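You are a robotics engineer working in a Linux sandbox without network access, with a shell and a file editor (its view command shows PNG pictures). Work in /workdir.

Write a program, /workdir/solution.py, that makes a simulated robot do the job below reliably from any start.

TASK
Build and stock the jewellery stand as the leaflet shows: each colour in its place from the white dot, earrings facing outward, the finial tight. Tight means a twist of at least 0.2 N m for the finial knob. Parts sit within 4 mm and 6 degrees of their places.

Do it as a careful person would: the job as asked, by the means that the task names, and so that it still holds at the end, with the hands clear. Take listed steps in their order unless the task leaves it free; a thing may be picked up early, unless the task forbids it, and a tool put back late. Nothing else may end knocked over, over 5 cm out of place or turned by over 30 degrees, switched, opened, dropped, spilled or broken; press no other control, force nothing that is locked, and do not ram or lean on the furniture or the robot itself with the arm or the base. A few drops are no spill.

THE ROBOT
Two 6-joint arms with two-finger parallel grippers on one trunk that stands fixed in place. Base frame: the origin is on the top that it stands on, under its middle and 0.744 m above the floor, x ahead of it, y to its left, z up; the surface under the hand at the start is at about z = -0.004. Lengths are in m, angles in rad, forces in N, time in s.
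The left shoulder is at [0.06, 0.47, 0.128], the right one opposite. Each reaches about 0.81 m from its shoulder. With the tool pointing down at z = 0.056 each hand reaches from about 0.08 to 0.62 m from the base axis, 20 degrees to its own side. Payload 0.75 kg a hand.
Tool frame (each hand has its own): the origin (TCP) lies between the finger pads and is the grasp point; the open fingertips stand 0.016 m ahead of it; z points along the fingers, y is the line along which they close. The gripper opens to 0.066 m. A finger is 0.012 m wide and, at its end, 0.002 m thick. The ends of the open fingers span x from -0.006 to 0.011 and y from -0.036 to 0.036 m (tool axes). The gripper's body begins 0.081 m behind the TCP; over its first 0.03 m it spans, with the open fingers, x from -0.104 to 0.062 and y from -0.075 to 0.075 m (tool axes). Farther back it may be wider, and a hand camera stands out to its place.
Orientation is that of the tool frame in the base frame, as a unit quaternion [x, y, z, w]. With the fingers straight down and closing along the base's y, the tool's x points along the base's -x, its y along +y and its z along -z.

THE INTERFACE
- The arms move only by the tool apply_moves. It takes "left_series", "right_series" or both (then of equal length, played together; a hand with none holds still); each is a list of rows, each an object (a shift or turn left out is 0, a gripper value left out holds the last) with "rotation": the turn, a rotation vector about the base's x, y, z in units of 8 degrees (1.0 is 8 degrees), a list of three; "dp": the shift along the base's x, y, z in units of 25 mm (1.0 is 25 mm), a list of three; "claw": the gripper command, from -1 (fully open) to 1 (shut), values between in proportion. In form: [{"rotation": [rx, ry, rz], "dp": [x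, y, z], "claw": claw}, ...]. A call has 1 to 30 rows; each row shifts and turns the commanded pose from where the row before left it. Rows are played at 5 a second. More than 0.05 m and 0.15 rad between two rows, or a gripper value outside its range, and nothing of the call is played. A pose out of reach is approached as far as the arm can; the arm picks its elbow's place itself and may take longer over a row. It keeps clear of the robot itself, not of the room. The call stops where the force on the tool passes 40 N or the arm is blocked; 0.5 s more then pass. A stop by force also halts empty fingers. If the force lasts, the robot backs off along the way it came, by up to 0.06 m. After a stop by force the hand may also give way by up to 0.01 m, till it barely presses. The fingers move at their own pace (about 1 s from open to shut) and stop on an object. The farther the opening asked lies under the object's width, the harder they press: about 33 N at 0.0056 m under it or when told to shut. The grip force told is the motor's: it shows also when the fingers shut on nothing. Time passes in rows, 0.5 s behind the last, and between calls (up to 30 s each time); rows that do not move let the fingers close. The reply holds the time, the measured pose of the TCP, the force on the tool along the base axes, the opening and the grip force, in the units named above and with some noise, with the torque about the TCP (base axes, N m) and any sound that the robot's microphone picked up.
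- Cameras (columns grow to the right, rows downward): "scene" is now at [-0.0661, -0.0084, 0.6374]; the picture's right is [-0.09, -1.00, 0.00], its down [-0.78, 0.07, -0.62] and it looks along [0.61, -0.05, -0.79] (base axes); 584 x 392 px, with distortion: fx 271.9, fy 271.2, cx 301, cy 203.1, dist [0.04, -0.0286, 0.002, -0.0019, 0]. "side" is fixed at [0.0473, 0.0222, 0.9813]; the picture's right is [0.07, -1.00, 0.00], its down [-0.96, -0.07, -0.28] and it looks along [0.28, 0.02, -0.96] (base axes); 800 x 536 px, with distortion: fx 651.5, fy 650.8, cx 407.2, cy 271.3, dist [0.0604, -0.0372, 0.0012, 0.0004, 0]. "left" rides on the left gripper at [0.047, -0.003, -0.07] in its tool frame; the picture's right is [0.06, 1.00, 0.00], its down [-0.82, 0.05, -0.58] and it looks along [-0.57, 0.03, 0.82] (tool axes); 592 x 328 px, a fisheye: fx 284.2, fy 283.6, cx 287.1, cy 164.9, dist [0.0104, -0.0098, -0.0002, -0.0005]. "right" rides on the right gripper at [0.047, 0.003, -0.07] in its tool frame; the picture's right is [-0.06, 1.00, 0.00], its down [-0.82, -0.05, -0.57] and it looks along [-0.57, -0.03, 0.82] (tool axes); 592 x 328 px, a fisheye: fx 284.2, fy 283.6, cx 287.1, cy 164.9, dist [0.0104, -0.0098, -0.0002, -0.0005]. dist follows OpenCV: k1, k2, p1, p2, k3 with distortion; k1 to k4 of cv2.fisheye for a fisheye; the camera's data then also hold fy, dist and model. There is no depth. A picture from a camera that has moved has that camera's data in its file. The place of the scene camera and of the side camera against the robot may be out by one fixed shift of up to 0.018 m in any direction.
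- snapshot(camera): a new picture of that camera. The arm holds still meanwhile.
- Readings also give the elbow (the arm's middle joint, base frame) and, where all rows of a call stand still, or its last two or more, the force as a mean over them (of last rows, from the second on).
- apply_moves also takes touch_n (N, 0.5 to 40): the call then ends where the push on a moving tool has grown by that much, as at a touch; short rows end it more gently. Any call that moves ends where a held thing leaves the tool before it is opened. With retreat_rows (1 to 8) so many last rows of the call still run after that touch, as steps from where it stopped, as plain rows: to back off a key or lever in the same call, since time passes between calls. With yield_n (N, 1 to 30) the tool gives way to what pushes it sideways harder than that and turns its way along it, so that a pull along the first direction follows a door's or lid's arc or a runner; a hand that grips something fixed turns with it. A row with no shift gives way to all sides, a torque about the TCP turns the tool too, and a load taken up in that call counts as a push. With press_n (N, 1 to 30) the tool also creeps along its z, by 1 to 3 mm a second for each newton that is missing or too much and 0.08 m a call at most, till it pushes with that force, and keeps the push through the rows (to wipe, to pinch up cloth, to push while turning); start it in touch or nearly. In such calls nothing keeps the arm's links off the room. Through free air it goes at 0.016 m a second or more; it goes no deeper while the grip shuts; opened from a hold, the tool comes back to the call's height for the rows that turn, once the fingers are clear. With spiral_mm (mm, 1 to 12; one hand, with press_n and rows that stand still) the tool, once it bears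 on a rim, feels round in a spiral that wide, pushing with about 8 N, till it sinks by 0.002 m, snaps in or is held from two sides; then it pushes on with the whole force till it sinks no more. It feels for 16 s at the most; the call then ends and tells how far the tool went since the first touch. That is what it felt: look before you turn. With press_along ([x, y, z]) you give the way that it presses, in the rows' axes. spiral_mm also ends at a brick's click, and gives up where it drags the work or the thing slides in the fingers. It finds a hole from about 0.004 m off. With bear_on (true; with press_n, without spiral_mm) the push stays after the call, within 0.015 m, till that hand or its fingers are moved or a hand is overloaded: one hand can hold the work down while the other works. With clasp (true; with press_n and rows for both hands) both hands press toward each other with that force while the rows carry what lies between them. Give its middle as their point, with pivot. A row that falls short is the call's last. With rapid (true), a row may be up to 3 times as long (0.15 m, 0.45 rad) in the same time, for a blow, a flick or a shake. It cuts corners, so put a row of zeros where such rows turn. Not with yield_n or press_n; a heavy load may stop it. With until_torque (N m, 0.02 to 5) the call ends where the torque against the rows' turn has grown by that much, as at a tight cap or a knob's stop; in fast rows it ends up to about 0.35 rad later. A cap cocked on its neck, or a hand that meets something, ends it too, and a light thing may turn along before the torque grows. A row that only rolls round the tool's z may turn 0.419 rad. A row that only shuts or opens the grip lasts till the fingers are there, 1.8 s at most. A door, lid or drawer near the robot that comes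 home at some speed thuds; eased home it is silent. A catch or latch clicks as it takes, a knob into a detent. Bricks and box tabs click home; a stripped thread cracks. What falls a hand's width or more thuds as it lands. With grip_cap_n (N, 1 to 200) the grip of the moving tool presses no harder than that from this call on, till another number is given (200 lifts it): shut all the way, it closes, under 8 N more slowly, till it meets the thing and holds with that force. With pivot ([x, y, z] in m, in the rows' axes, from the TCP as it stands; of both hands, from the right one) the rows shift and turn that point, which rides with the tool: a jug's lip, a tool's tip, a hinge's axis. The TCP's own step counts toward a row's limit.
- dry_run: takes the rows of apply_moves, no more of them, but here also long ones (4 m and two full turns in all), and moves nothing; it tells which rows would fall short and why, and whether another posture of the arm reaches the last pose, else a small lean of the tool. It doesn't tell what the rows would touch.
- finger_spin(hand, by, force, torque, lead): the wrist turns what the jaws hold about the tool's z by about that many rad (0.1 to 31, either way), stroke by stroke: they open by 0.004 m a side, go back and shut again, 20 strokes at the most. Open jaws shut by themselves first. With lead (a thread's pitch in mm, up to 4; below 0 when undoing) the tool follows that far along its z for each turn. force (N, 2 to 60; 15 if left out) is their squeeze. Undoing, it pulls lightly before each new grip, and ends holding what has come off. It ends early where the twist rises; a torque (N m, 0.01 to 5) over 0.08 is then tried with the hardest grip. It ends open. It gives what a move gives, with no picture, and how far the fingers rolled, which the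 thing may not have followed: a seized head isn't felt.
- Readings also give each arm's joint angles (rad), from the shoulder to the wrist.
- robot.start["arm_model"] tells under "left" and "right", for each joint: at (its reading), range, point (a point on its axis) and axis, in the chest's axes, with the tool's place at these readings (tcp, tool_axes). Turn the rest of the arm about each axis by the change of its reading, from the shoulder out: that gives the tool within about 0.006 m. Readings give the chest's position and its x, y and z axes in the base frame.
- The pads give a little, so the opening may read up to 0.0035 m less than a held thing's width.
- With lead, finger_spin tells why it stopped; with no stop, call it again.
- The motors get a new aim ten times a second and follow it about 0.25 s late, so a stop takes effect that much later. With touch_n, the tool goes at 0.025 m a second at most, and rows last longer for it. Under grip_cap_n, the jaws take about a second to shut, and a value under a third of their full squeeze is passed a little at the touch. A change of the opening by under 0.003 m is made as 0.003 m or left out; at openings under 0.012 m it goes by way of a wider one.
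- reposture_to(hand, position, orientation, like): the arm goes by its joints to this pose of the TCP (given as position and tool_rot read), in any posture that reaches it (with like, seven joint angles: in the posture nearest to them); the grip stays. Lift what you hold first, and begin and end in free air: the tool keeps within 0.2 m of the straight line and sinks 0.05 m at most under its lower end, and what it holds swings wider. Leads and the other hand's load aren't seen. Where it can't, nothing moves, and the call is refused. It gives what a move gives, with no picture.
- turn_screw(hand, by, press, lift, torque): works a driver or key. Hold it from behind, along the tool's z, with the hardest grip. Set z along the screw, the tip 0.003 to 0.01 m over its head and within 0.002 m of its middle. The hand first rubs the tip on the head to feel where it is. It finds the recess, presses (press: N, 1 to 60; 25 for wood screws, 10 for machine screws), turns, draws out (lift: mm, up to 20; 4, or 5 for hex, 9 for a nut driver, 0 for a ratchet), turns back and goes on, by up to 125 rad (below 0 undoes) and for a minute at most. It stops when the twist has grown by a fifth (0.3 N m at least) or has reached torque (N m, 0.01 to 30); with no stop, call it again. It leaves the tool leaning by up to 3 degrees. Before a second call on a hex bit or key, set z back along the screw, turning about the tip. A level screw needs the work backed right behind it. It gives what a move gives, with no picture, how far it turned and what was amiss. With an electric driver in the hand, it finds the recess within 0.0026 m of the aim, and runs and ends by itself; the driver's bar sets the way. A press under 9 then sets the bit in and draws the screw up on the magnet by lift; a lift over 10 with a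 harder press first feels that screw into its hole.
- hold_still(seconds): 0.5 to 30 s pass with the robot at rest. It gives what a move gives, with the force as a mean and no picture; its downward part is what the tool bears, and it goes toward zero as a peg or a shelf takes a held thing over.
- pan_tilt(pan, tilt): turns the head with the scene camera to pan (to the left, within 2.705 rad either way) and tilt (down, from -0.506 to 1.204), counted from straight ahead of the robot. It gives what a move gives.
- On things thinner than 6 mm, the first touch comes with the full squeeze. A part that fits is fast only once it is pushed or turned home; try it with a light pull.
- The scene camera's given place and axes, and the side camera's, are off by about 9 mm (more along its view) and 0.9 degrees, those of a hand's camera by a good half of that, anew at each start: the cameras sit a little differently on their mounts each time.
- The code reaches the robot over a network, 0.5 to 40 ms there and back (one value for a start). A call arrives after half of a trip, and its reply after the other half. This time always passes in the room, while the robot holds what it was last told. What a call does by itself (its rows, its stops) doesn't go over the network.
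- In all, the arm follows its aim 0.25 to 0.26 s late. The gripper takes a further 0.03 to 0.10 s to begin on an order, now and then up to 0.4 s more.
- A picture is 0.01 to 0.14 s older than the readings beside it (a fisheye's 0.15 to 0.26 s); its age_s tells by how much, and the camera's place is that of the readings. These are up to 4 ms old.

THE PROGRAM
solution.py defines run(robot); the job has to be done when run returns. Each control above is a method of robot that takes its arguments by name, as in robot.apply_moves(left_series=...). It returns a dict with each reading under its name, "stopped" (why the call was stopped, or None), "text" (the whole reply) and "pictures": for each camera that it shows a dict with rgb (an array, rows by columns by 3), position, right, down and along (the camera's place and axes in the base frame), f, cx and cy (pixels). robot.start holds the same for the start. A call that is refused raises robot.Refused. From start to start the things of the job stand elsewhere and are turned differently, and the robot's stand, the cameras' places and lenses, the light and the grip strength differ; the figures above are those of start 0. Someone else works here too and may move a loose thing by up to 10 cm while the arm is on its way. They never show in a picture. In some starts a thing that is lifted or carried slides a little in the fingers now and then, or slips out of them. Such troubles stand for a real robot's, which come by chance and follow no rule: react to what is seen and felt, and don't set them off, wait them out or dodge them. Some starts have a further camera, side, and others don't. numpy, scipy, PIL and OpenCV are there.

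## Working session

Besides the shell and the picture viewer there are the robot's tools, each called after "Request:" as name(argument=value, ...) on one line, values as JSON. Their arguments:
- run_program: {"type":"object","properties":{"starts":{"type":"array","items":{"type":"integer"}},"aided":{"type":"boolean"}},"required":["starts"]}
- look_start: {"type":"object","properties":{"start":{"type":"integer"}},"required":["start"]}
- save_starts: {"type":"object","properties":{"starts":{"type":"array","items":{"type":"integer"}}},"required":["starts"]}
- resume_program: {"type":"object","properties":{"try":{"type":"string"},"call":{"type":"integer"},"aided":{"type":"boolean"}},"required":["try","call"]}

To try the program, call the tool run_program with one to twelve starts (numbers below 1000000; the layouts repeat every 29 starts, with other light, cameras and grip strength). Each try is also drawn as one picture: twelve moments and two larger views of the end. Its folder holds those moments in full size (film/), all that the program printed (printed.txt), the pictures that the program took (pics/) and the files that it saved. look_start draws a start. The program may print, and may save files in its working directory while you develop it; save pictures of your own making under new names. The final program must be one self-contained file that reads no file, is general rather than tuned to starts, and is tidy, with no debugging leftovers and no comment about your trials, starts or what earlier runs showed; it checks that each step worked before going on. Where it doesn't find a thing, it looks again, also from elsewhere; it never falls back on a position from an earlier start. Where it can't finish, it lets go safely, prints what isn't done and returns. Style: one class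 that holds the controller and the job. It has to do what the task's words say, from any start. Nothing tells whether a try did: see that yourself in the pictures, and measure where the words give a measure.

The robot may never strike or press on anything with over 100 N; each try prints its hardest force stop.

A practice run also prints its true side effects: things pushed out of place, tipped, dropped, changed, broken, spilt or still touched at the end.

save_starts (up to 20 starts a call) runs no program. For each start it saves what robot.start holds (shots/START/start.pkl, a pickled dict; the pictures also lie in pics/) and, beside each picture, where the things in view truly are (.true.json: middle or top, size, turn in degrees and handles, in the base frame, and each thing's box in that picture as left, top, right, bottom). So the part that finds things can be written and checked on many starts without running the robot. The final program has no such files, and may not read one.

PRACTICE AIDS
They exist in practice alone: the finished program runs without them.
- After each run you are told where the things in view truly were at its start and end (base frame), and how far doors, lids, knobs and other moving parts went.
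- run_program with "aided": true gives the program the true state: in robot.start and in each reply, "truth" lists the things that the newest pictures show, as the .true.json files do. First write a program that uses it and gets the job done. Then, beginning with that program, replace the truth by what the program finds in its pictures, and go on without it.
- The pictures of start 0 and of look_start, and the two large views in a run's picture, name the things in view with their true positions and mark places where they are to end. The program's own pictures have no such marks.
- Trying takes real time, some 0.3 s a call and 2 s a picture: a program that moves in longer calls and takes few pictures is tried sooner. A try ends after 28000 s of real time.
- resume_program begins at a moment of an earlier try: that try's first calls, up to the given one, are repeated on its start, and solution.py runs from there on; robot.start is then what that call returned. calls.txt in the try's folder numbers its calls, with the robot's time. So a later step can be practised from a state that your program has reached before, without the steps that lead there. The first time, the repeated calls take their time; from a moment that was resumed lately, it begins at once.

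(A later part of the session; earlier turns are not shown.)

```bash
cd /workdir/dev/src; cat 5_move.py 6_find.py
```

```text
    # Moving the arms.

    def balls(self, arm, q, gap):
        """Centres and radii of balls that cover an arm, and what it holds, at joint readings q."""
        _, upper, fore, _, _, tool = self.links(arm, q)
        finger = FINGER_BALLS + [0, gap / 2, 0, 0]
        hand = np.vstack([finger, finger * [1, -1, 1, 1], HAND_BALLS])
        if arm.held:
            edges = arm.held.form.edges
            points = carry(self.grip(arm), edges[::1 + len(edges) // 30, :3] * self.scale)
            hand = np.vstack([hand, np.c_[points, np.zeros(len(points))]])
        along = np.outer([0.05, 0.11, 0.17, 0.23, 0.29], UP)
        centres = [carry(tool, hand[:, :3]), carry(fore, along), carry(upper, along[2:])]
        return np.concatenate(centres, -2), np.r_[hand[:, 3], [0.06] * 8]

    def room(self, arm, q, gap, ignore=(), floor=0.03, enough=0.04):
        """The free distance round an arm for each row of joint readings, up to enough."""
        centres, radii = self.balls(arm, q, gap)
        free = centres[..., 2] - radii - self.pose(self.table)[2, 3]
        free = np.where(free > 0, np.minimum(free - floor, enough), free - 0.03)
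        for thing in self.things:
            if thing is not arm.held and all(thing is not t for t in ignore):
                M, form = self.pose(thing), thing.form
                near = norm(centres - M[:3, 3] - M[:3, 2] * form.height / 2) - radii < \
                    np.hypot(form.radius, form.height / 2) + enough
                near[..., -3:] &= thing.kind != "pedestal"
                points = carry(inverse(M), centres[near]) / self.scale
                gaps = distance(form.solids, points) * self.scale - np.broadcast_to(radii, near.shape)[near]
                free[near] = np.minimum(free[near], gaps)
        free, other = np.minimum(free, norm(centres - HEAD) - radii - 0.2), self.other(arm)
        for centre, radius in list(zip(*self.balls(other, PARKED * other.signs, WIDEST)))[::-3]:
            free = np.minimum(free, norm(centres - centre) - radii - radius - 0.03)
        return free.min(-1)

    def other(self, arm):
        return self.arms[arm is self.arms[0]]

    def grip(self, arm):
        """The pose of the held thing in the tool's axes."""
        return inverse(self.pose(arm)) @ self.pose(arm.held)

    def play(self, arm, commands, gap=None, **options):
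        """Commands a list of joint angles, a row each. Tells whether the call ran to its end."""
        poses = links(arm.shoulder, np.vstack([arm.command, *commands]))[-1]
        shifts, turns = np.diff(poses[:, :3, 3], axis=0), twist(poses[1:] @ inverse(poses[:-1]))[:, 3:]
        rows = []
        for shift, rotation in zip(shifts.round(8), turns.round(8)):
            n = int(max(norm(shift) / 0.049, norm(rotation) / 0.148)) + 1
            rows += [{"dp": list(shift / n / 0.025), "rotation": list(rotation / n / (8 * DEG))} for _ in range(n)]
        if gap is not None:
            rows[0]["claw"] = float(np.clip(1 - 2 * gap / WIDEST, -1, 1))
        for first in range(0, len(rows), 30):
            self.take(self.robot.apply_moves(**{arm.name + "_series": rows[first:first + 30]}, **options))
            if self.reading["stopped"] or "out of reach" in self.reading["text"]:
                arm.command, arm.unsure = arm.q - droop(arm.q), 1
                return False
        arm.command = np.array(commands[-1])
        return True

    def take(self, reading):
        self.reading = reading
        for arm in self.arms:
            self.read(arm)

    def follow(self, arm, path, gap=None, free=True, **options):
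        """Moves through a list of joint readings, allowing for the joints' droop and friction."""
        commands, last, lag = [], arm.q, 0
        for q in path:
            lag, last = np.clip(lag + (q - last) / 0.0015, -1, 1), q
            commands.append(q - droop(q) + lag * FRICTION_LAG)
        arrived = self.play(arm, commands + commands[-1:] * 3, gap, **options)
        if arrived and free:
            arm.command += arm.unsure * (arm.q - path[-1])
            arm.unsure = max(0.3, arm.unsure * 0.7)
        return arrived

    def straight(self, arm, start, goal, step):
        """Joint readings along a straight way of the tool between two poses."""
        move = twist(inverse(start) @ goal)
        count = int(max(norm(move[:3]), 0.15 * norm(move[3:])) / step) + 1
        return self.joints(arm, start @ motion(np.outer(np.arange(1, count + 1) / count, move)))

    def slide(self, arm, goal, step=0.01, **options):
        """Moves the tool straight to a pose."""
        path = self.straight(arm, self.pose(arm), goal, step)
        if slack(path).min() < -0.1:
            raise Unfinished("the " + arm.name + " arm cannot reach")
        return self.follow(arm, path, **options)

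    def spaced(self, arm, stops, step=0.04):
        """Joint angles along straight runs between stops, about step apart at the tool."""
        path = []
        for a, b in zip(stops, stops[1:]):
            poses = links(arm.shoulder, np.linspace(a, b, 7))[-1]
            moves = 6 * twist(inverse(poses[:-1]) @ poses[1:])
            count = max(norm(moves[:, :3]).max(), 0.29 * norm(moves[:, 3:]).max(), 0.2 * abs(b - a).max()) / step
            path += list(np.linspace(a, b, int(count) + 2)[1:])

    def travel(self, arm, goal, gap=None):
        """Goes through free air to the joint readings goal."""
        if self.active not in (None, arm):
            self.park()
        gap = None if arm.held else gap
        self.active, widest = arm, max(arm.opening, gap or 0)
        ends = np.array([arm.q, goal])
        tips, rooms = self.links(arm, ends)[-1][:, :3, 3], self.room(arm, ends, widest)
        for attempt in range(200):
            detour = ends + self.rng.normal(size=(2, 6)) * 0.3 * (attempt > 6)
            detour[:, 1] -= 0.1 * (attempt % 7)
            stops = [ends[0], *np.clip(detour, LOWER, UPPER)[:2 * attempt], goal]
            path = self.spaced(arm, stops, 0.025)
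            away = norm(self.links(arm, path)[-1][:, None, :3, 3] - tips)
            if (self.room(arm, path, widest) > np.minimum(0.035, (rooms - 0.004 + 0.15 * away).min(1))).all():
                break
        else:
            raise Unfinished("no free way for the " + arm.name + " arm")
        *path, before, _ = arm.q, *self.spaced(arm, stops)
        if not self.follow(arm, path[1:] + [goal + (before - goal) * rest for rest in (1, 0.4, 0.1, 0)], gap):
            raise Unfinished("the " + arm.name + " arm was stopped on its way")

    def park(self):
        """One arm works at a time; the other waits beside the table."""
        if self.active:
            self.travel(self.active, PARKED * self.active.signs)
        self.active = None

    def viewpoints(self, arm, point, distances):
        """Joint readings, clear of everything, from which a hand's camera sees a point beyond the fingers."""
        sight = arm.mount[:3, 3] + np.outer(distances, [-np.sin(0.33), 0, np.cos(0.33)])
        poses = frame(point) @ approaches(np.arange(-60, 61, 10))[:, :, None] @ frame(-sight)
        q = self.joints(arm, poses.reshape(-1, 4, 4))
        q = q[slack(q) > 0.1]
        return q[self.room(arm, q, WIDEST) > 0.036]

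    def look_at(self, point, distance, whim=0.0, side=(0, 0, 0)):
        """Takes a hand's camera to a slanting view of a point, from the given side if it can.

        With whim it picks the place more freely."""
        options = []
        for arm in self.arms:
            q = self.viewpoints(arm, point, distance * np.array([1, 1.2, 1.5]))
            rays = (self.links(arm, q)[-1] @ arm.mount)[:, :3, 3] - point
            cost = 4 * abs(np.arccos(unit(rays)[:, 2]) - 0.65) + 3 * norm(rays) / distance + 0.3 * norm(q - arm.q)
            cost += 0.1 / slack(q) + whim * self.rng.random(len(q)) + 3 * self.hidden(point + 0.12 * rays, rays)
            cost += 3 * bool(arm.held) - 5 * unit(rays * [1, 1, 0]) @ side
            options += [(c, arm, joints) for c, joints in zip(cost, q)]
        if not options:
            raise Unfinished("no view of the place at %.2f, %.2f" % tuple(point[:2]))
        _, arm, q = min(options, key=lambda option: option[0])
        self.travel(arm, q, WIDEST)
        return self.snap(arm)

    def hidden(self, points, rays):
        """Which of the rays from these points are blocked by some thing."""
        result = np.zeros(len(rays), bool)
        for thing in self.things:
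            M = inverse(self.pose(thing)) / self.scale
            result |= blocked(thing.form.solids, carry(M, points), rays @ M[:3, :3].T)
        return result
    # Finding the parts.

    def every(self, kind):
        return [thing for thing in self.things if thing.kind == kind]

    def the(self, kind):
        return max(self.every(kind), key=lambda thing: thing.evidence)

    def loose(self, kinds):
        return [thing for thing in self.things if thing.kind in kinds and thing.parent is self.table]

    def middle(self, thing):
        return carry(self.pose(thing), [UP * thing.form.height / 2 * self.scale])[0]

    def colours(self, view, M, points):
        """The tints at those points of a shape at M that the fingers leave free."""
        pixels = project(view, carry(M, points))
        return tint(sample(view.colour, pixels))[sample(view.free, pixels) == 255]

    def candidates(self, view, kind):
        """The places at which a view seems to show a kind of thing on the table."""
        table = self.as_seen(view, self.table)
        eye = inverse(table)[:3, 3]
        for form, rest, period in RESTS[kind]:
            for pose, spread in islice(sweep(view, form, table, rest, period, NEAR if kind in SMALL else 2), 12):
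                found = fit(view, form, table @ pose, spread, (), self.rng)
                if kind in ("base", "tier"):
                    pose = pose @ motion(found.twist)
                    pose = pose @ spin(view, form, table @ pose)
                    found = fit(view, form, table @ pose, spread / 9, (), self.rng)
                pose = pose @ motion(found.twist)
                M, ray = table @ pose, eye - pose[:3, 3]
                if found.share < 0.42 or found.length < 0.75 * trace(view, M, visible(form, M))[2].sum() \
                        or kind in SMALL and unit(ray)[2] > 0.96:
                    continue
                found.mask = body = silhouette(view, [carry(M, corners(solid)) for solid in form.solids])
                found.foot = silhouette(view, [carry(M, corners(solid)) for solid in form.solids if solid[3] < 0.025])
                found.kind, found.form, found.colour = kind, form, None
                if kind == "ring":
                    rim = np.median(self.colours(view, M, RING_RIM), 0)
                    found.colour = min(RING_COLOURS, key=lambda name: norm(rim - tint(RING_COLOURS[name])))
                    body = body & ~silhouette(view, [carry(M, RING_HOLE)])
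                found.pose = frame(ray * (rest - pose)[2, 3] / ray[2]) @ pose
                quality = found.share * (1 if kind == "leaflet" else 0.5 + 0.5 * standing_out(view, body))
                found.evidence = (quality - 0.2) * np.sqrt(found.mask.sum())
                if quality > (0.35 if kind in SMALL else 0.25):
                    yield found

    def discover(self, view, kinds):
        """Searches a view for loose things of some kinds, and takes note of them. Gives those that it shows."""
        others = [t for t in self.things if t.kind not in kinds or t.parent is not self.table]
        taken = silhouette(view, [carry(self.as_seen(view, t), corners(s)) for t in others for s in t.form.solids])
        shown = []
        for found in sorted((f for kind in kinds for f in self.candidates(view, kind)), key=lambda f: -f.evidence):
            if taken[found.foot > 0].mean() < 0.4 and sum(t.kind == found.kind for t in shown) < kinds[found.kind]:
                taken |= found.mask
                shown.append(self.note(view, found))
        view.taken = taken
        return shown

    def note(self, view, found):
        """Enters a find, unless the thing there is better known already."""
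        pose = self.pose(self.table) @ self.sized(found.pose)
        middle = carry(pose, [UP * found.form.height / 2])[0]
        if found.kind in SMALL:
            same = [thing for thing in self.loose(SMALL) if norm((self.middle(thing) - middle)[:2]) < 0.022]
        else:
            same = self.loose([found.kind])
        thing = same[0] if same else self.new_thing(found.kind, self.table, pose, [0] * 6)
        if found.evidence > thing.evidence:
            twins = pose @ turn(2, np.arange(found.form.folds) * 2 * np.pi / found.form.folds)
            thing.kind, thing.form, thing.colour, thing.evidence = found.kind, found.form, found.colour, found.evidence
            aside = 3 if view.fisheye else 15
            if lean(pose) < 0.1:
                yaw = heading(twins[(twins[:, :, 0] @ self.pose(thing)[:, 0]).argmax(), :, 0])
                self.attach(thing, self.table, frame(pose[:3, 3]) @ turn(2, yaw), [aside, aside, 0.1, 0.1, 0.1, 3])
            else:
                self.attach(thing, self.table, pose, [aside, aside, 0.5, 1, 1, 4])
        if thing.kind != "leaflet":
            self.measure(view, thing)
        return thing

    def overview(self, kinds):
        """Finds large things with the head's camera, and the spots where small ones may be."""
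        self.park()
        for pan, tilt in ((0, 0.92), (0.4, 0.8), (-0.4, 0.8), (0.6, 1.15), (-0.6, 1.15)):
            self.take(self.robot.pan_tilt(pan=pan, tilt=tilt))
            view = self.snap()
            for thing in self.loose(kinds):
                thing.evidence = 0
            shown = [thing.kind for thing in self.discover(view, {kind: 1 for kind in kinds})]
            if pan == 0:
                hues = tint(view.colour) * [1, 1, 2]
                spots = norm(cv2.GaussianBlur(hues, (0, 0), 2) - cv2.GaussianBlur(hues, (0, 0), 6))
                spots[grown(view.taken, 5)] = 0.015
                self.suspicion = sample(spots, project(view, carry(self.as_seen(view, self.table), self.cells + UP * 0.01)))
                self.suspicion = np.clip(self.suspicion, 0.005, 0.05) / (1 + (norm(self.cells - [0.3, 0, 0]) / 0.4) ** 4)
            kinds = [kind for kind in kinds if kind not in shown]
            if not kinds:
                return
        if set(kinds) - {"block", "leaflet"}:
            raise Unfinished("not found: " + ", ".join(kinds))

    def survey(self, point, whim):
        """Looks for small things round a point from close by. Gives those that are seen."""
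        cells = carry(self.pose(self.table), (self.cells + UP * 0.01) * self.scale)
        self.suspicion[norm((cells - point)[:, :2]) < 0.03] *= 0.2
        view = self.look_at(point, 0.19, whim)
        rays = self.eye(view)[:3, 3] - cells
        inside = sample(cv2.erode(view.free, np.ones((35, 35))), project(view, carry(inverse(self.eye(view)), cells)))
        self.suspicion[(inside > 0) & (norm(rays) < NEAR - 0.04) & (unit(rays)[:, 2] < 0.94)] *= 0.2
        return self.discover(view, SMALL)

    def missing(self):
        colours = {ring.colour for ring in self.every("ring")}
        return [colour + " ring" for colour in RING_COLOURS if colour not in colours] + \
            [kind for kind in ("cone", "finial") if len(self.every(kind)) < SMALL[kind]]

    def search(self):
        """Looks at the likeliest spots until all small parts are known."""
        for _ in range(45):
            if not self.missing():
                return
            with suppress(Unfinished):
                self.survey(self.cells[self.suspicion.argmax()] * self.scale + UP * 0.01, whim=0.5)
        raise Unfinished("not found: " + ", ".join(self.missing()))

    def calibrate(self, arm):
        """Learns an arm's errors by looking at the base in very different postures."""
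        base, weights, views = self.the("base"), np.array([2, 1.5, 1.5, 1, 1, 0.6]), []
        for roll in (0.8, -0.8, 1.6, -1.6):
            self.snap(arm)
            if arm.mount is not None:
                break
            self.travel(arm, (PARKED + [0.4, 0.3, 0, 0, -0.3, roll]) * arm.signs, WIDEST)
        else:
            raise Unfinished("the " + arm.name + " camera does not show the fingers")
        q = self.viewpoints(arm, self.middle(base), [0.24, 0.3, 0.36])
        q = q[abs(q[:, 5]) < 2.3]
        stops = [q[norm((q - np.median(q, 0)) * weights).argmin()]]
        while len(stops) < 8:
            stops.append(q[norm((q[:, None] - stops) * weights).min(1).argmax()])
        while stops:
            self.travel(arm, stops.pop(0), WIDEST)
            view = self.snap(arm)
            if self.measure(view, base, 0.55):
                views.append(view)
            stops.sort(key=lambda stop: norm((stop - arm.q) * weights))
        if len(views) < 5:
            raise Unfinished("the base is not where it was seen")
        self.find_dot(views)

    def find_dot(self, views):
        """Turns the base's axes so that the white dot lies where the leaflet has it."""
        base, turns = self.the("base"), turn(2, np.arange(6) * 60 * DEG)
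        tints = [np.vstack([self.colours(view, self.as_seen(view, base) @ M, DOT) for view in views]) for M in turns]
        base.offset = base.offset @ turns[np.argmin([np.median(t @ [1, 1, -1]) if len(t) else 9 for t in tints])]

    def confirm(self, thing):
        """Looks at a large thing from close by, and finds it again if it has been moved."""
        for attempt in range(6):
            view = self.look_at(self.middle(thing), 0.26, whim=attempt)
            if self.measure(view, thing, 0.55, (8, 8, 0, 0, 0, 12)):
                return
            thing.evidence = 0
            if attempt % 2 or not self.discover(view, {thing.kind: 1}):
                self.overview([thing.kind])
        raise Unfinished("the " + thing.kind + " cannot be made out")

    def spares(self, part):
        """The things that can serve as this part, the surest first."""
        things = [t for t in self.every(part.kind) if t.colour == part.colour and not t.fitted]
        return sorted(things, key=lambda thing: -thing.evidence)

    def is_there(self, thing):
        """Looks at a thing from close by, and tells whether it is still where it was."""
        if thing.kind in LARGE and not thing.seat:
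            self.confirm(thing)
            return True
        for whim in (0, 2, 4):
            if not thing.seat:
                if any(seen is thing for seen in self.survey(self.middle(thing), whim)):
                    return True
            elif self.measure(self.look_at(self.middle(thing), 0.19, whim), thing):
                return True
            elif not whim:
                self.confirm(self.root(thing))
        return False

    def forget(self, thing):
        self.suspicion += 0.05 / (1 + (norm((self.cells - self.middle(thing) / self.scale)[:, :2]) / 0.1) ** 3)
        self.things = [t for t in self.things if t is not thing]

    def read_rack(self):
        """Finds the cards in the rack, their colours, and the side that their earrings hang on."""
        rack, flip, cards = self.the("rack"), turn(2, np.pi), []
        self.confirm(rack)
        for slot in RACK_SLOTS:
            cards.append(self.new_thing("card", rack, self.pose(rack) @ self.sized(slot), [0.7, 0.7, 0.3, 2, 2, 1]))
            cards[-1].seat = Record(parent=rack, place=slot, depth=0.015)
        heads, votes = [[] for _ in cards], np.zeros(len(cards))
        front = self.pose(rack)[:3, 1] * -np.sign(self.pose(rack)[0, 1])
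        for attempt in range(10):
            view = self.look_at(self.middle(cards[abs(votes).argmin()]) / 2 + self.middle(rack) / 2, 0.24, attempt, front)
            self.measure(view, rack)
            for k, card in enumerate(cards):
                if self.measure(view, card):
                    M = self.as_seen(view, card)
                    facing, head = unit(M[:3, 3]) @ M[:3, 1], self.colours(view, M, CARD_HEAD)
                    lower = self.colours(view, M if facing > 0 else M @ flip, EARRINGS)
                    if len(head) and len(lower) and abs(facing) > 0.25:
                        heads[k].append(np.median(head, 0))
                        votes[k] += facing if norm(np.median(lower, 0) - heads[k][-1]) > 0.25 else -facing
            if abs(votes).min() > 0.6:
                break
        else:
            raise Unfinished("the cards cannot be made out")
        misfit = norm(np.array([np.median(head, 0) for head in heads])[:, None] - tint(list(CARD_COLOURS.values())))
        for card, vote, index in zip(cards, votes, linear_sum_assignment(misfit ** 2)[1]):
            card.colour, card.offset = list(CARD_COLOURS)[index], card.offset if vote > 0 else card.offset @ flip

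    def prepare(self):
        for arm in self.arms:
            self.follow(arm, self.spaced(arm, [arm.q, arm.q - [0, 0.25, 0, 0, 0, 0], PARKED * arm.signs]), WIDEST)
        self.overview(list(LARGE))
        for arm in self.arms:
            self.calibrate(arm)
        self.overview([kind for kind in LARGE if kind != "base"])
        self.search()
        self.read_rack()
```

```bash
cd /workdir/dev/src; cat 7_hands.py 8_work.py; cat ../dbg.py ../sol_dev.py ../build.sh ../ed.py
```

```text
    # Choosing how to hold a part.

    def seat(self, part):
        return Record(parent=self.the(part.parent), place=part.place, depth=part.depth)

    def place(self, seat):
        return self.pose(seat.parent) @ self.sized(seat.place)

    def width(self, thing):
        return HOLDS[thing.kind][1] * MM * self.scale

    def rise(self, thing, seat):
        """How far the hand must go up to have the part, or else the open fingers, clear."""
        return max(seat.depth if seat else 0, thing.form.height - HOLDS[thing.kind][0] * MM) + 0.02

    def holds(self, thing):
        """Tool poses in a part's axes, by the way of closing and by tilt."""
        height, _, steps = HOLDS[thing.kind]
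        return frame(UP * height * MM * self.scale) @ approaches(np.arange(-160, 161, 10))[::steps] @ frame(-PAD)

    def effort(self, arm, thing, tools, rise):
        """How awkward it is to come straight down to each of these tool poses; infinite where it cannot be done."""
        q = np.array([self.joints(arm, frame(UP * up) @ tools) for up in (0, rise / 2, rise)])
        spare, cost = slack(q).min(0), np.full(tools.shape[:-2], np.inf)
        able = (spare > 0.01) & (abs(q[2] - q[0]).max(-1) < 0.9) & (abs(tools[..., 2, 1]) < 0.12) & (tools[..., 2, 2] < 0.2)
        held, arm.held = arm.held, None
        room = self.room(arm, q[:, able], self.width(thing) + CLEAR, [thing], floor=-0.007).min(0)
        tilt, arm.held = np.arccos(-tools[able][:, 2, 2].clip(-1, 1)), held
        cramp = np.interp(room / MM, [-1, 4, 6, 12, 40], [20, 3, 2, 1, 0.3], left=np.inf)
        cost[able] = 0.08 / spare[able] + cramp + 2 * tilt ** 2
        return cost

    def efforts(self, thing, pose, seat):
        """The efforts for a part at a pose, by arm, by its twin poses, by the way of closing and by tilt."""
        holds = self.holds(thing)
        costs = np.array([self.effort(arm, thing, pose @ holds, self.rise(thing, seat)) for arm in self.arms])
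        return costs.reshape(2, thing.form.folds, -1, holds.shape[1])

    def halts(self, thing):
        """Free seats, and spots on the table, where a part can be set down and taken anew."""
        seats = [self.seat(part) for part in PARTS if part.kind == thing.kind in ("card", "cone")]
        if thing.kind == "card":
            seats += [Record(parent=self.the("rack"), place=slot, depth=0.015) for slot in RACK_SLOTS]
            seats += [Record(parent=s.parent, place=s.place @ turn(2, np.pi), depth=s.depth) for s in seats]
        others = [t for t in self.things if t is not thing]
        seats = [s for s in seats if all(norm((self.pose(t) - self.place(s))[:3, 3]) > 0.01 for t in others)]
        if thing.kind == "card":
            return seats
        spots = self.rng.permutation(self.cells[norm((self.cells - [0.32, 0, 0]) * [1, 0.55, 1]) < 0.2])
        for other in others:
            points = carry(inverse(self.pose(other)) @ self.pose(self.table), spots * self.scale) / self.scale
            spots = spots[distance(other.form.solids, points) > thing.form.radius + 0.04]
        rests = [frame()] + [rest for _, rest, _ in RESTS[thing.kind][1:] if lean(self.pose(thing)) > 1]
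        return seats + [Record(parent=self.table, place=frame(spot) @ turn(2, 2.4 * k) @ rest, depth=0)
                        for k, spot in enumerate(spots[:24]) for rest in rests]

    def leg(self, start, end):
        """The effort of a move for each way to take the part, given the efforts at its two ends."""
        return start + end.min(1, keepdims=True)

    def plan(self, thing, seat):
        """The arm and hold with which to take a part, and where to: its seat, or a halt on the way there."""
        here, there = self.efforts(thing, self.pose(thing), thing.seat), self.efforts(thing, self.place(seat), seat)
        options = [(self.leg(here, there), seat)]
        for halt in self.halts(thing) if options[0][0].min() > 6 else ():
            between = self.efforts(thing, self.place(halt), halt)
            shaky = thing.kind in ("cone", "post") and not halt.depth and lean(halt.place) < 1
            options.append((self.leg(here, between) + self.leg(between, there).min() + 5 * shaky, halt))
        costs, target = min(options, key=lambda option: option[0].min())
        if costs.min() == np.inf:
            raise Unfinished("neither hand can bring it there")
        side, hold = divmod(costs.argmin(), costs[0].size)
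        return self.arms[side], self.holds(thing).reshape(-1, 4, 4)[hold], target

    def pair(self):
        """The next part and the thing for it. Like things are shared out by effort, and the hardest goes first."""
        self.search()
        parts = [part for part in self.to_do if part.name == self.to_do[0].name]
        things = self.spares(parts[0])[:len(parts)]
        if not things:
            raise Unfinished("it cannot be found")
        if len(parts) == 1:
            return parts[0], things[0]
        here = [self.efforts(thing, self.pose(thing), thing.seat) for thing in things]
        there = [self.efforts(things[0], self.place(seat), seat) for seat in map(self.seat, parts)]
        costs = np.array([[min(self.leg(a, b).min(), 20 + min(b.min(), 9)) for b in there] for a in here])
        row, column = max(zip(*linear_sum_assignment(costs)), key=lambda cell: costs[cell])
        return parts[column], things[row]

    # Taking a part.

    def fingers(self, arm, gap):
        self.play(arm, [arm.command], gap)

    def grips(self, arm, thing):
        return self.width(thing) / 3 < arm.opening < self.width(thing) + 0.003

    def settle(self, arm, goal, height=1.3 * MM):
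        """Brings the tool to a pose as exactly as the arm allows, and to within height of its level."""
        for attempt in range(10):
            if not self.slide(arm, goal, 0.005):
                raise Unfinished("the " + arm.name + " hand was stopped")
            miss = (self.pose(arm) - goal)[:3, 3] / (1 + 0.1 * attempt)
            if norm(miss[:2]) < 0.7 * MM and abs(miss[2]) < height:
                return

    @contextmanager
    def above(self, arm, top, gap=None):
        """Brings the tool to a pose over the work, and afterwards straight up to that level again."""
        self.travel(arm, self.joints(arm, top), gap)
        try:
            yield
        finally:
            self.slide(arm, frame(UP * (top - self.pose(arm))[2, 3]) @ self.pose(arm), 0.005, free=False)

    def approach(self, arm, thing, hold, heights):
        """Lowers the open fingers round a thing, looking at it on the way."""
        for height in heights:
            self.doubt(thing, [0.3, 0.3, 0.1, 0, 0, 0])
            if not self.measure(self.snap(arm), thing, 0.38, NUDGE):
                raise Unfinished("it is not where it was seen")
            self.settle(arm, frame(UP * height) @ self.pose(thing) @ hold, 1.3 * MM + height / 4)

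    def pick(self, arm, thing, hold):
        rise = self.rise(thing, thing.seat)
        with self.above(arm, frame(UP * rise) @ self.pose(thing) @ hold, self.width(thing) + CLEAR):
            self.approach(arm, thing, hold, (rise / 2, 0))
            self.measure(self.snap(arm), thing)
            self.fingers(arm, 0)
            if not self.grips(arm, thing):
                self.fingers(arm, max(arm.opening, self.width(thing)) + CLEAR)
                raise Unfinished("the fingers missed it")
            pad, wanted = self.pose(arm) @ frame(PAD), hold @ frame(PAD)
            astray = twist(inverse(pad) @ self.pose(thing) @ wanted) * [1, 0, 1, 0.5, 1, HOLDS[thing.kind][2] == 1]
            self.attach(thing, arm, pad @ motion(astray) @ inverse(wanted), [0.5, 0.4, 0.5, 1.5, 1, 0.7], pad)
            arm.held, thing.seat = thing, None
        self.check_hold(arm)

    def check_hold(self, arm):
        if not self.grips(arm, arm.held):
            self.forget(arm.held)
            arm.held = None
            raise Unfinished("it slipped from the fingers")

    # Fitting a part.

    def sight(self, view, seat):
        """Measures the large things that a seat belongs to. Tells whether they are in their place."""
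        guides = [t for t in self.things if t.kind in LARGE and self.root(t) is self.root(seat.parent)]
        return not guides or any([self.measure(view, guide, 0.5, NUDGE) for guide in guides])

    def height(self, thing, seat):
        return (self.pose(thing) - self.place(seat))[2, 3]

    def sink(self, arm, seat, level, leads):
        """Lowers the held part to a level over its seat. The command leads it only a little, so it never presses hard."""
        start, stalls = self.pose(arm), 0
        while stalls < len(leads):
            before = self.height(arm.held, seat)
            if before < level:
                return True
            self.slide(arm, frame(UP * ((self.pose(arm) - start)[2, 3] - leads[stalls] * MM)) @ start, 0.003, free=False)
            stalls = stalls + 1 if self.height(arm.held, seat) > before - 0.001 else 0
        return False

    def feel(self, arm, seat, tool, aside):
        """Brings the held part over its seat, finds the opening with light pecks, and lowers it all the way."""
        thing, depth = arm.held, seat.depth * self.scale
        for k, peck in enumerate(PECKS):
            if k % 5 == 0:
                if k:
                    self.slide(arm, aside @ tool(self.rise(thing, seat)))
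                self.check_hold(arm)
                view = self.snap(arm)
                self.doubt(thing, [0.2, 0.1, 0.2, 0.3, 0.7, 0.2])
                self.measure(view, thing, moved=SLIDE)
                if not self.sight(view, seat):
                    raise Unfinished("its place has moved")
                self.slide(arm, tool(depth + 0.01))
                self.sight(self.snap(arm), seat)
            self.settle(arm, frame(peck) @ tool(depth + 0.004), 0.003)
            if self.sink(arm, seat, max(depth - 0.004, 0.002), (4, 4.5)) or not depth:
                break
            self.slide(arm, frame(UP * 0.006) @ self.pose(arm), free=False)
        else:
            raise Unfinished("it does not go in")
        self.sink(arm, seat, 0.008, (9,))
        self.sink(arm, seat, 0.0005, (4, 6, 8))

    def insert(self, arm, seats):
        """Sets the held part into the first of these seats that the hand can reach, and lets go of it."""
        def tool(height):
            return frame(UP * height) @ self.place(seat) @ twin @ inverse(self.grip(arm))

        thing = arm.held
        twins = turn(2, np.arange(thing.form.folds) * 2 * np.pi / thing.form.folds)
        for seat in seats:
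            costs = self.effort(arm, thing, self.place(seat) @ twins @ inverse(self.grip(arm)), self.rise(thing, seat))
            if costs.min() < np.inf:
                break
        else:
            raise Unfinished("the hand cannot bring it there")
        twin, aside = twins[costs.argmin()], frame(self.place(seat)[:3, 1] * 0.011 * (thing.kind == "card"))
        with self.above(arm, aside @ tool(self.rise(thing, seat))):
            self.feel(arm, seat, tool, aside)
            self.check_hold(arm)
            self.measure(self.snap(arm), thing, moved=SLIDE)
            miss = twist(inverse(self.place(seat) @ twin) @ self.pose(thing))
            if abs(miss[2]) > 0.003 or norm(miss[:2]) > 0.006 or norm(miss[3:5]) > 6 * DEG:
                raise Unfinished("it does not go home")
            self.let_go(arm, thing)
            self.attach(thing, seat.parent, self.place(seat), PLAY.get(thing.kind, [0.5] * 5 + [1]))
            self.doubt(thing, [1.5 * (not seat.depth)] * 2 + [0] * 4)
            arm.held, thing.seat = None, seat if seat.depth else None
        if not self.measure(self.snap(arm), thing) and not self.is_there(thing):
            self.forget(thing)
            raise Unfinished("it did not stay in its place")

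    def let_go(self, arm, thing):
        self.slide(arm, self.pose(arm), free=False)
        self.fingers(arm, self.width(thing) + CLEAR)

    # Tightening the finial.

    def swing(self, finial, tool, angles):
        """A tool pose turned clockwise about the finial's axis."""
        axis = frame(self.middle(finial))
        return axis @ turn(2, -np.asarray(angles)) @ inverse(axis) @ tool

    def stroke(self, arm, finial, span, twists):
        """Turns the gripped finial step by step, noting the twists, and tells whether it has become tight.

        Once the twist rises the hand bears down a little, so that the stand does not turn along on the table."""
        start, angle = self.pose(arm), 0
        while angle < span - 0.01:
            step, lead = (7.5 * DEG, 0.006) if np.mean(twists[-2:]) > TIGHT / 2 else (15 * DEG, 0.002)
            angle, level = min(span, angle + step), (self.pose(arm) - start)[2, 3] - lead
            if not self.slide(arm, frame(UP * level) @ self.swing(finial, start, angle), 0.015, free=False):
                raise Unfinished("the hand was stopped")
            twists.append(self.reading[arm.name + "_moment"][2])
            if np.median(twists[-9:]) > TIGHT:
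                return True
        return False

    def tighten(self):
        finial, options = self.the("finial"), []
        holds, rise = self.holds(finial), self.rise(finial, None)
        for arm, costs in zip(self.arms, self.efforts(finial, self.pose(finial), None)[:, :, 0]):
            for steps in (3, 6, 10):
                worst = np.max([np.roll(costs, k, 0) for k in range(steps + 1)], 0) + 3 / steps
                options.append((worst.min(), arm, holds.reshape(-1, 4, 4)[worst.argmin()], steps * 15 * DEG))
        cost, arm, hold, span = min(options, key=lambda option: option[0])
        if cost == np.inf:
            raise Unfinished("neither hand can turn it")
        twists = [0] * 9
        with self.above(arm, frame(UP * rise) @ self.pose(finial) @ hold, self.width(finial) + CLEAR):
            for _ in range(int(7 * 2 * np.pi / span)):
                self.doubt(finial, [0, 0, 0.5, 0, 0, 0])
                self.approach(arm, finial, hold, [0])
                self.fingers(arm, 0)
                try:
                    if self.grips(arm, finial) and self.stroke(arm, finial, span, twists):
                        break
                finally:
                    self.let_go(arm, finial)
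                self.follow(arm, self.joints(arm, self.swing(finial, self.pose(finial) @ hold, np.linspace(span, 0, 20))))
            else:
                raise Unfinished("it does not become tight")
        if not self.is_there(finial) or self.height(finial, finial.seat) > 0.003 - THREAD:
            raise Unfinished("it has not come down on the sign")
    # The job.

    def fit_next(self):
        """Takes the next part to its seat, by way of a halt if need be."""
        for arm in self.arms:
            if arm.held:
                self.confirm(self.the("base"))
                self.insert(arm, [self.task.seat] + self.halts(arm.held))
        task = self.task
        if not task or not any(thing is task.thing for thing in self.spares(task.part)):
            part, thing = self.pair()
            task = self.task = Record(part=part, thing=thing, seat=self.seat(part))
        for _ in range(4):
            if task.thing.seat is task.seat:
                task.thing.fitted, self.task = True, None
                self.to_do = [part for part in self.to_do if part is not task.part]
                return
            if not self.is_there(task.thing):
                self.forget(task.thing)
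            if not any(thing is task.thing for thing in self.spares(task.part)):
                raise Unfinished("it cannot be found")
            arm, hold, target = self.plan(task.thing, task.seat)
            self.pick(arm, task.thing, hold)
            self.insert(arm, [target])
        raise Unfinished("it cannot be brought there")

    def persist(self, step, tries):
        """Runs a step until it has worked."""
        for _ in range(tries - 1):
            with suppress(Unfinished):
                return step()
        return step()

    def work(self):
        try:
            self.prepare()
            while self.to_do:
                self.persist(self.fit_next, 7)
            self.persist(self.tighten, 3)
        except (Unfinished, self.robot.Refused) as trouble:
            names = [part.name for part in self.to_do] + ["tightening the finial"]
            print("Stopped at: %s (%s). Not done: %s." % (names[0], trouble, ", ".join(names)))
        for arm in self.arms:
            with suppress(Unfinished):
                if arm.held:
                    self.insert(arm, self.halts(arm.held))
        with suppress(Unfinished):
            self.park()


def run(robot):
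    StandBuilder(robot).work()
from rec import *
class D(StandBuilder):
    def P(s,*a): s.robot.log.append('%d t%.0f '%(len(s.robot.calls),s.reading['time'])+' '.join(str(x) for x in a))
    def match(s,v,t): f=super().match(v,t); s.fs.append(f); return f
    def measure(s,v,t,least=.45,moved=None):
        s.fs=[]; a=s.as_seen(v,t); ok=super().measure(v,t,least,moved); w=s.robot.where(); M=s.as_seen(v,t); f=s.fs[0]
        if 'discover' not in w and 'calibrate' not in w and 'read_rack' not in w:
            s.P('  see',t.kind,'/'.join('%.2f'%g.share for g in s.fs),'len%.0f sur%.1f'%(f.length,f.surprise),('MOVED' if s.fs[-1].share>max(f.share,least)+.06 else '') if ok else 'BAD',(twist(inverse(a)@M)*np.repeat([1e3,1/DEG],3)).round(1),'#%d'%(len(s.robot.shots)-1))
        if t.kind!='fingers': s.robot.shots[-1].setdefault('fits',[]).append((t.kind,M,visible(t.form,M,s.screens(v,t)).astype('f4'),ok))
        s.fs=[]; return ok
    def take(s,r):
        super().take(r); x=[l for l in r['text'].split('\n') if not l.startswith(('left','right','chest','time','head'))]
        if x: s.P('TEXT',x)
    def slide(s,arm,goal,*a,**k):
        r=super().slide(arm,goal,*a,**k); x=''; w=s.robot.where().split('/')[-1]
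        if arm.held and getattr(s,'tg',None): x='rel %s tilt %.1f'%(((s.pose(arm.held)-s.place(s.tg))[:3,3]*1e3).round(1),lean(s.pose(arm.held))/DEG)
        if w=='stroke': x='M %.2f'%s.reading[arm.name+'_moment'][2]
        s.P('  '+w,'' if r else 'STOP',((s.pose(arm)-goal)[:3,3]*1e3).round(1),'F',arm.force.round(0),'o%.1f'%(arm.opening*1e3),x); return r
    def fingers(s,arm,gap): super().fingers(arm,gap); s.P('  fingers %.1f %.1f'%(arm.opening*1e3,s.reading[arm.name+'_gripper_force']))
    def pick(s,arm,t,h): s.tg=None; s.P('PICK',t.kind,t.colour,arm.name,'tilt %.0f'%(np.arcsin(h[2,0])/DEG)); return super().pick(arm,t,h)
    def feel(s,arm,seat,*a): s.tg=seat; s.P('INSERT',seat.depth); return super().feel(arm,seat,*a)
    def forget(s,t): s.P('FORGET',t.kind,t.colour,s.middle(t)); return super().forget(t)
    def keep(s,tag):
        r=s.robot; pickle.dump({k:v for k,v in s.__dict__.items() if k not in('robot','reading')},open('state_%d.pkl'%len(r.calls),'wb')); s.P('STATE',tag); open('log.txt','w').write('\n'.join(r.log))
    def persist(s,step,n):
        def f():
            name=s.to_do[0].name if s.to_do else 'tighten'; s.keep(name)
            try: return step()
            except Unfinished as e: s.P('TROUBLE',name,e); print('%s: %s;'%(name,e),end=' '); raise
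        return super().persist(f,n)
def go(robot,what='work',cls=None,state=None):
    r=Rec(robot); cls=cls or D
    if state: b=cls.__new__(cls); b.__dict__.update(pickle.load(open('/workdir/runs/'+state,'rb'))); b.robot=r; b.reading=robot.start if 'time' in robot.start else robot.hold_still(seconds=.5)
    else: b=cls(r)
    try: getattr(b,what)()
    except Exception as e: b.P(traceback.format_exc()); print(repr(e),[f.name for f in traceback.extract_tb(e.__traceback__)][-4:])
    print('fitted',sum(t.fitted for t in b.things),'cpu %.0f'%time.process_time())
    open('log.txt','w').write('\n'.join(r.log)); b.robot=None; open('core_used.py','w').write(SRC)
    r.save(things=[(t.kind,t.colour,b.pose(t),t.evidence) for t in b.things],scale=b.scale)
SRC=open(core.__file__).read()
import os; os.environ['OPENBLAS_NUM_THREADS']='1'
import sys; sys.path.insert(0,'/workdir/dev')
from dbg import go
def run(robot): go(robot)
#!/bin/bash
cd /workdir/dev; python - <<'P'
import glob
out=''
for f in sorted(glob.glob('src/*.py')):
    t=open(f).read().strip('\n')+'\n'
    out+=('' if not out else '\n' if t.startswith('    ') else '\n\n')+t
open('core.py','w').write(out)
P
def sub(f,a,b,n=1):
    import glob
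    f=glob.glob('/workdir/dev/src/'+f+'_*')[0]
    t=open(f).read(); assert a in t,(f,a); open(f,'w').write(t.replace(a,b) if n==0 else t.replace(a,b,n))
```

View /workdir/start0/pics/000_side.png

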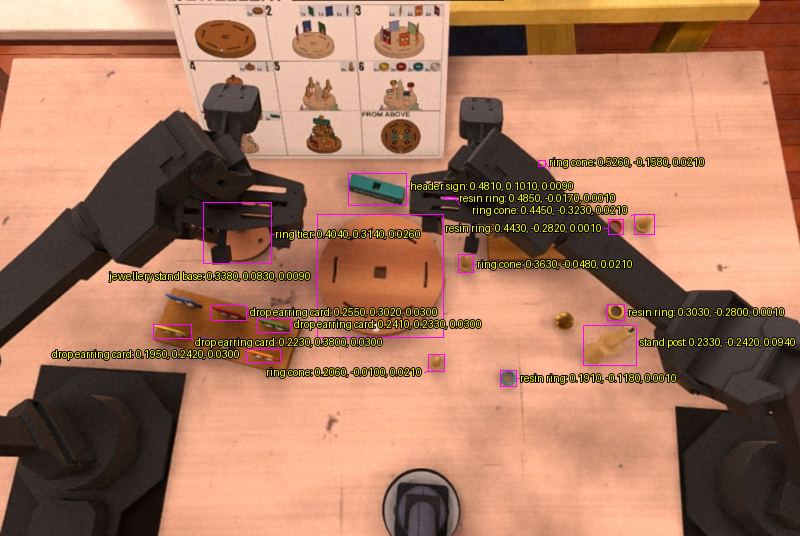

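```bash
cd /workdir; ls runs | tail -30; cat dev/rec.py dev/d5.py dev/sh.py dev/raw.py dev/rp.py dev/e4.py dev/util.py; df -h /workdir | tail -1
```

```text
012_start28
012_start3
012_start5
012_start9
013_start0
014_start11
014_start14
014_start15
014_start2
014_start4
014_start6
014_start7
014_start8
015_start0
015_start21
016_start0
017_start17
017_start21
018_start17
019_start17
020_start17
021_start17
022_start30
022_start32
022_start34
022_start37
022_start39
022_start49
022_start52
022_start56
from util import *
import time,traceback
class Rec:
    """records readings and pictures"""
    def __init__(s,r): s.r=r; s.start=r.start; s.Refused=r.Refused; s.last=s.slim(r.start); s.shots=[]; s.log=[]; s.calls=[]; s.tag=''; s.truth=r.start.get('truth')
    def slim(s,d): return {k:v for k,v in d.items() if k not in('pictures','truth')}
    def where(s): return '/'.join(f.name for f in traceback.extract_stack() if f.filename.endswith('core.py'))
    def snapshot(s,camera):
        r=s.r.snapshot(camera=camera); p=dict(r['pictures'][camera],cam=camera,tag=s.where(),read=s.last,truth=r.get('truth'),call=len(s.calls)); s.truth=r.get('truth')
        p.pop('rgb'); s.shots.append(p); s.calls.append(('snapshot',camera,len(s.shots)-1,p['tag'])); return r
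    def __getattr__(s,n):
        def f(**k):
            r=getattr(s.r,n)(**k); s.last=s.slim(r); s.calls.append((n,k,s.last,s.where())); return r
        return f
    def save(s,**k): pickle.dump(dict(start=s.slim(s.start),shots=s.shots,log=s.log,calls=s.calls,**k),open('data.pkl','wb'))
from util import *
from truth import things
import glob,time,sys
class Lazy(dict):
    def __missing__(s,k):
        if k!='rgb': raise KeyError(k)
        return cv2.imread(s['file'])[...,::-1].copy()
def RUN(r,n): return loadrun(glob.glob('/workdir/runs/%s_start%s/data.pkl'%(r,n))[0])
def loadrun(f):
    d=pickle.load(open(f,'rb'))
    F=sorted(glob.glob(f.replace('data.pkl','pics/*.png')),key=lambda x:int(x.split('/')[-1].split('_')[0]))[-len(d['shots']):]
    d['shots']=[Lazy(p,file=x) for p,x in zip(d['shots'],F)]
    return d
class B(StandBuilder):
    def note(s,v,f): print('%s %d %d;'%(f.kind[:2],f.share*100,f.so*100),end=' '); return super().note(v,f)
if __name__=='__main__':
  ims=[]
  for f in sorted(glob.glob('/workdir/runs/01[12]*/data.pkl')):
    n=int(f.split('start')[1].split('/')[0]); d=loadrun(f); b=B(Replay(d)); t0=time.time()
    v=replay_view(b,d['shots'][0]); S=b.discover(v,LARGE); print(n,'%.1f'%(time.time()-t0))
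    ims.append(draw(v,[(b.as_seen(v,t),visible(t.form,b.as_seen(v,t))) for t in S],400,False))
  mont(ims,'/tmp/v/b.png',4)
"""sh.py run start shots... : pictures with fits (suffix f = full frame)"""
from d5 import *
d=RUN(*sys.argv[1:3]); ims=[]
for a in sys.argv[3:]:
    p=d['shots'][int(a.strip('fl'))]; v=make_view(p); v.rgb=p['rgb']; F=[(f[1],f[2]) for f in p.get('fits',[])]
    if a[-1]=='l': F=F[-1:]
    ims.append(draw(v,F or [(np.eye(4),np.zeros((0,8)))],480 if a[-1]=='f' else 360,a[-1]!='f',25))
mont(ims,'/tmp/v/b.png',min(len(ims),3 if any(a[-1]=='f' for a in sys.argv[3:]) else 4))
"""raw.py run start x0 x1 y0 y1 zoom shots...: crops without overlay"""
from d5 import *
d=RUN(*sys.argv[1:3]); x0,x1,y0,y1,z=map(float,sys.argv[3:8]); ims=[]
for a in sys.argv[8:]:
    p=d['shots'][int(a)]; im=p['rgb'][int(y0):int(y1),int(x0):int(x1)]
    ims.append(cv2.resize(np.ascontiguousarray(im[::-1,::-1] if p['cam']!='scene' else im),None,fx=z,fy=z,interpolation=cv2.INTER_CUBIC))
n=max(1,1500//ims[0].shape[1]); ims+=[ims[0]*0]*(-len(ims)%min(n,len(ims)))
cv2.imwrite('/tmp/v/b.png',np.vstack([np.hstack(ims[k:k+n]) for k in range(0,len(ims),n)])[...,::-1])
"""exact replay of a recorded run (same code -> same calls); hooks may watch"""
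from d5 import *
class Done(Exception): pass
class Again:
    Refused=ValueError
    def __init__(s,d): s.d=d; s.start=d['start']; s.k=0
    def nxt(s,n):
        if s.k>=len(s.d['calls']): raise Done()
        c=s.d['calls'][s.k]; s.k+=1
        if c[0]!=n: raise Done('diverged at %d'%s.k)
        return c
    def snapshot(s,camera):
        s.p=s.d['shots'][s.nxt('snapshot')[2]]; return dict(pictures={camera:s.p},truth=s.p['truth'])
    def __getattr__(s,n): return lambda **k: s.nxt(n)[2]
def again(run,n,cls=StandBuilder,what='prepare'):
    d=loadrun(glob.glob('/workdir/runs/%s_start%d/data.pkl'%(run,n))[0]); b=cls(Again(d)); b.dbg=[]
    try: getattr(b,what)()
    except (Done,Unfinished) as e: print('end:',repr(e))
    return b
def pic(b,v,ts,size=400,crop=True,pad=14): return draw(v,[(b.as_seen(v,t),visible(t.form,b.as_seen(v,t),b.screens(v,t))) for t in ts],size,crop,pad)
"""why a small thing was missed: run start x y"""
from rp import *
run,n=sys.argv[1],int(sys.argv[2]); P=np.array(list(map(float,sys.argv[3:5]))); ims=[]
class W(StandBuilder):
    def candidates(s,v,k):
        for f in super().candidates(v,k):
            if norm(f.pose[:2,3]*s.scale-P)<.03: s.c.append(f)
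            yield f
    def discover(s,v,kinds):
        s.c=[]; r=super().discover(v,kinds)
        T=[t for t in s.robot.p['truth'] if norm(np.array(t['centre'][:2])-P)<.01]
        if T and v.fisheye and norm(s.eye(v)[:3,3]-T[0]['centre'])<.4:
            c=project(v,carry(inverse(s.eye(v)),np.array([T[0]['centre']])+[.01,0,0]))[0].astype(int); print(len(ims),'d %.2f'%norm(s.eye(v)[:3,3]-T[0]['centre']),c,[(f.kind,round(f.share,2),round(f.evidence,1)) for f in s.c][:3])
            v.rgb=s.robot.p['rgb']; im=pic(s,v,[t for t in s.things if t.kind in('block','base','post')],592,False)[::-1,::-1]; im=np.pad(im,((60,60),(60,60),(0,0)))
            if 0<=c[0]<592 and 0<=c[1]<328: ims.append(cv2.resize(im[c[1]:c[1]+120,c[0]:c[0]+120][::-1,::-1].copy(),None,fx=2.5,fy=2.5))
        return r
again(run,n,W); mont(ims[:10],'/tmp/v/b.png',5)
import pickle,core
from core import *
from lib0 import mont,plot,load
np.set_printoptions(precision=2,suppress=True,linewidth=200)
def tpose(t):
    return frame([t['centre'][0],t['centre'][1],t['foot_top_z'][0]])@turn(2,t['yaw']*DEG)
def kind(t): return t['name'].split()[-1]
def rel(b,v,t):
    M=inverse(b.eye(v))@b.pose(t); M[:3,3]/=b.scale; return M
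def draw(v,items,size=400,crop=True,pad=14):
    U=[];N=[]
    for M,E in items:
        p,n,_=trace(v,M,E[E[:,7]>0]); ok=sample(v.free,p)==255; U.append(p[ok]); N.append(n[ok])
    A=np.vstack(U); H,W=v.free.shape; a=np.array([0,0]); c=np.array([W,H])
    if crop and len(A): a=np.maximum(A.min(0)-pad,0).astype(int); c=np.minimum(A.max(0)+pad,c).astype(int)
    s=size/max(c-a); im=v.rgb if hasattr(v,'rgb') else v.colour.astype(np.uint8)
    im=im.copy(); im[cv2.morphologyEx(v.free,cv2.MORPH_GRADIENT,np.ones((2,2)))>0]=(255,0,255)
    im=cv2.resize(im[a[1]:c[1],a[0]:c[0]],None,fx=s,fy=s,interpolation=cv2.INTER_CUBIC)
    for P,Nn,col in zip(U,N,[(0,255,255),(0,255,0),(80,80,255),(255,255,255)]*9):
        for u,k in zip((P-a+.5)*s-.5,Nn):
            t=np.array([k[1],-k[0]])*min(1.5,.5*s); cv2.line(im,tuple(((u-t)*16).astype(int)),tuple(((u+t)*16).astype(int)),col,1,cv2.LINE_AA,4)
    return np.ascontiguousarray(im[::-1,::-1] if v.fisheye else im)
class Replay:
    def __init__(s,d): s.start=d['start']
    def snapshot(s,camera): return dict(pictures={camera:s.p})
def replay_view(b,p):
    b.robot.p=p; b.reading=p['read']; arm=[a for a in b.arms if a.name==p['cam']]
    for a in b.arms: b.read(a)
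    v=b.snap(*arm); v.rgb=p['rgb']; return v
LINK_MASS = np.array([0, 0.79, 0.32, 0.41, 0.115, 0.6])
LINK_CENTRE = np.array([[0, 0, 0], [0, 0, 208], [0, 0, 105], [0, 0, -48], [0, 0, 45], [-22, 0, -100]]) * MM
GIVE = np.array([0, 0.04, 0.15, 0.5, 0.35, 0]) * DEG
def weight_torque(shoulder, q):
    F = np.array(links(shoulder, q))
    centres = carry(F, LINK_CENTRE[:, None])[:, 0]
    return np.array([F[j, :3, AXES[j]] @ np.cross(LINK_MASS[j:] @ (centres[j:] - F[j, :3, 3]), -9.81 * UP)
                     for j in range(6)])
AXES=[2,1,1,2,1,2]
/dev/vda        252G  3.9G   78G   5% /
```

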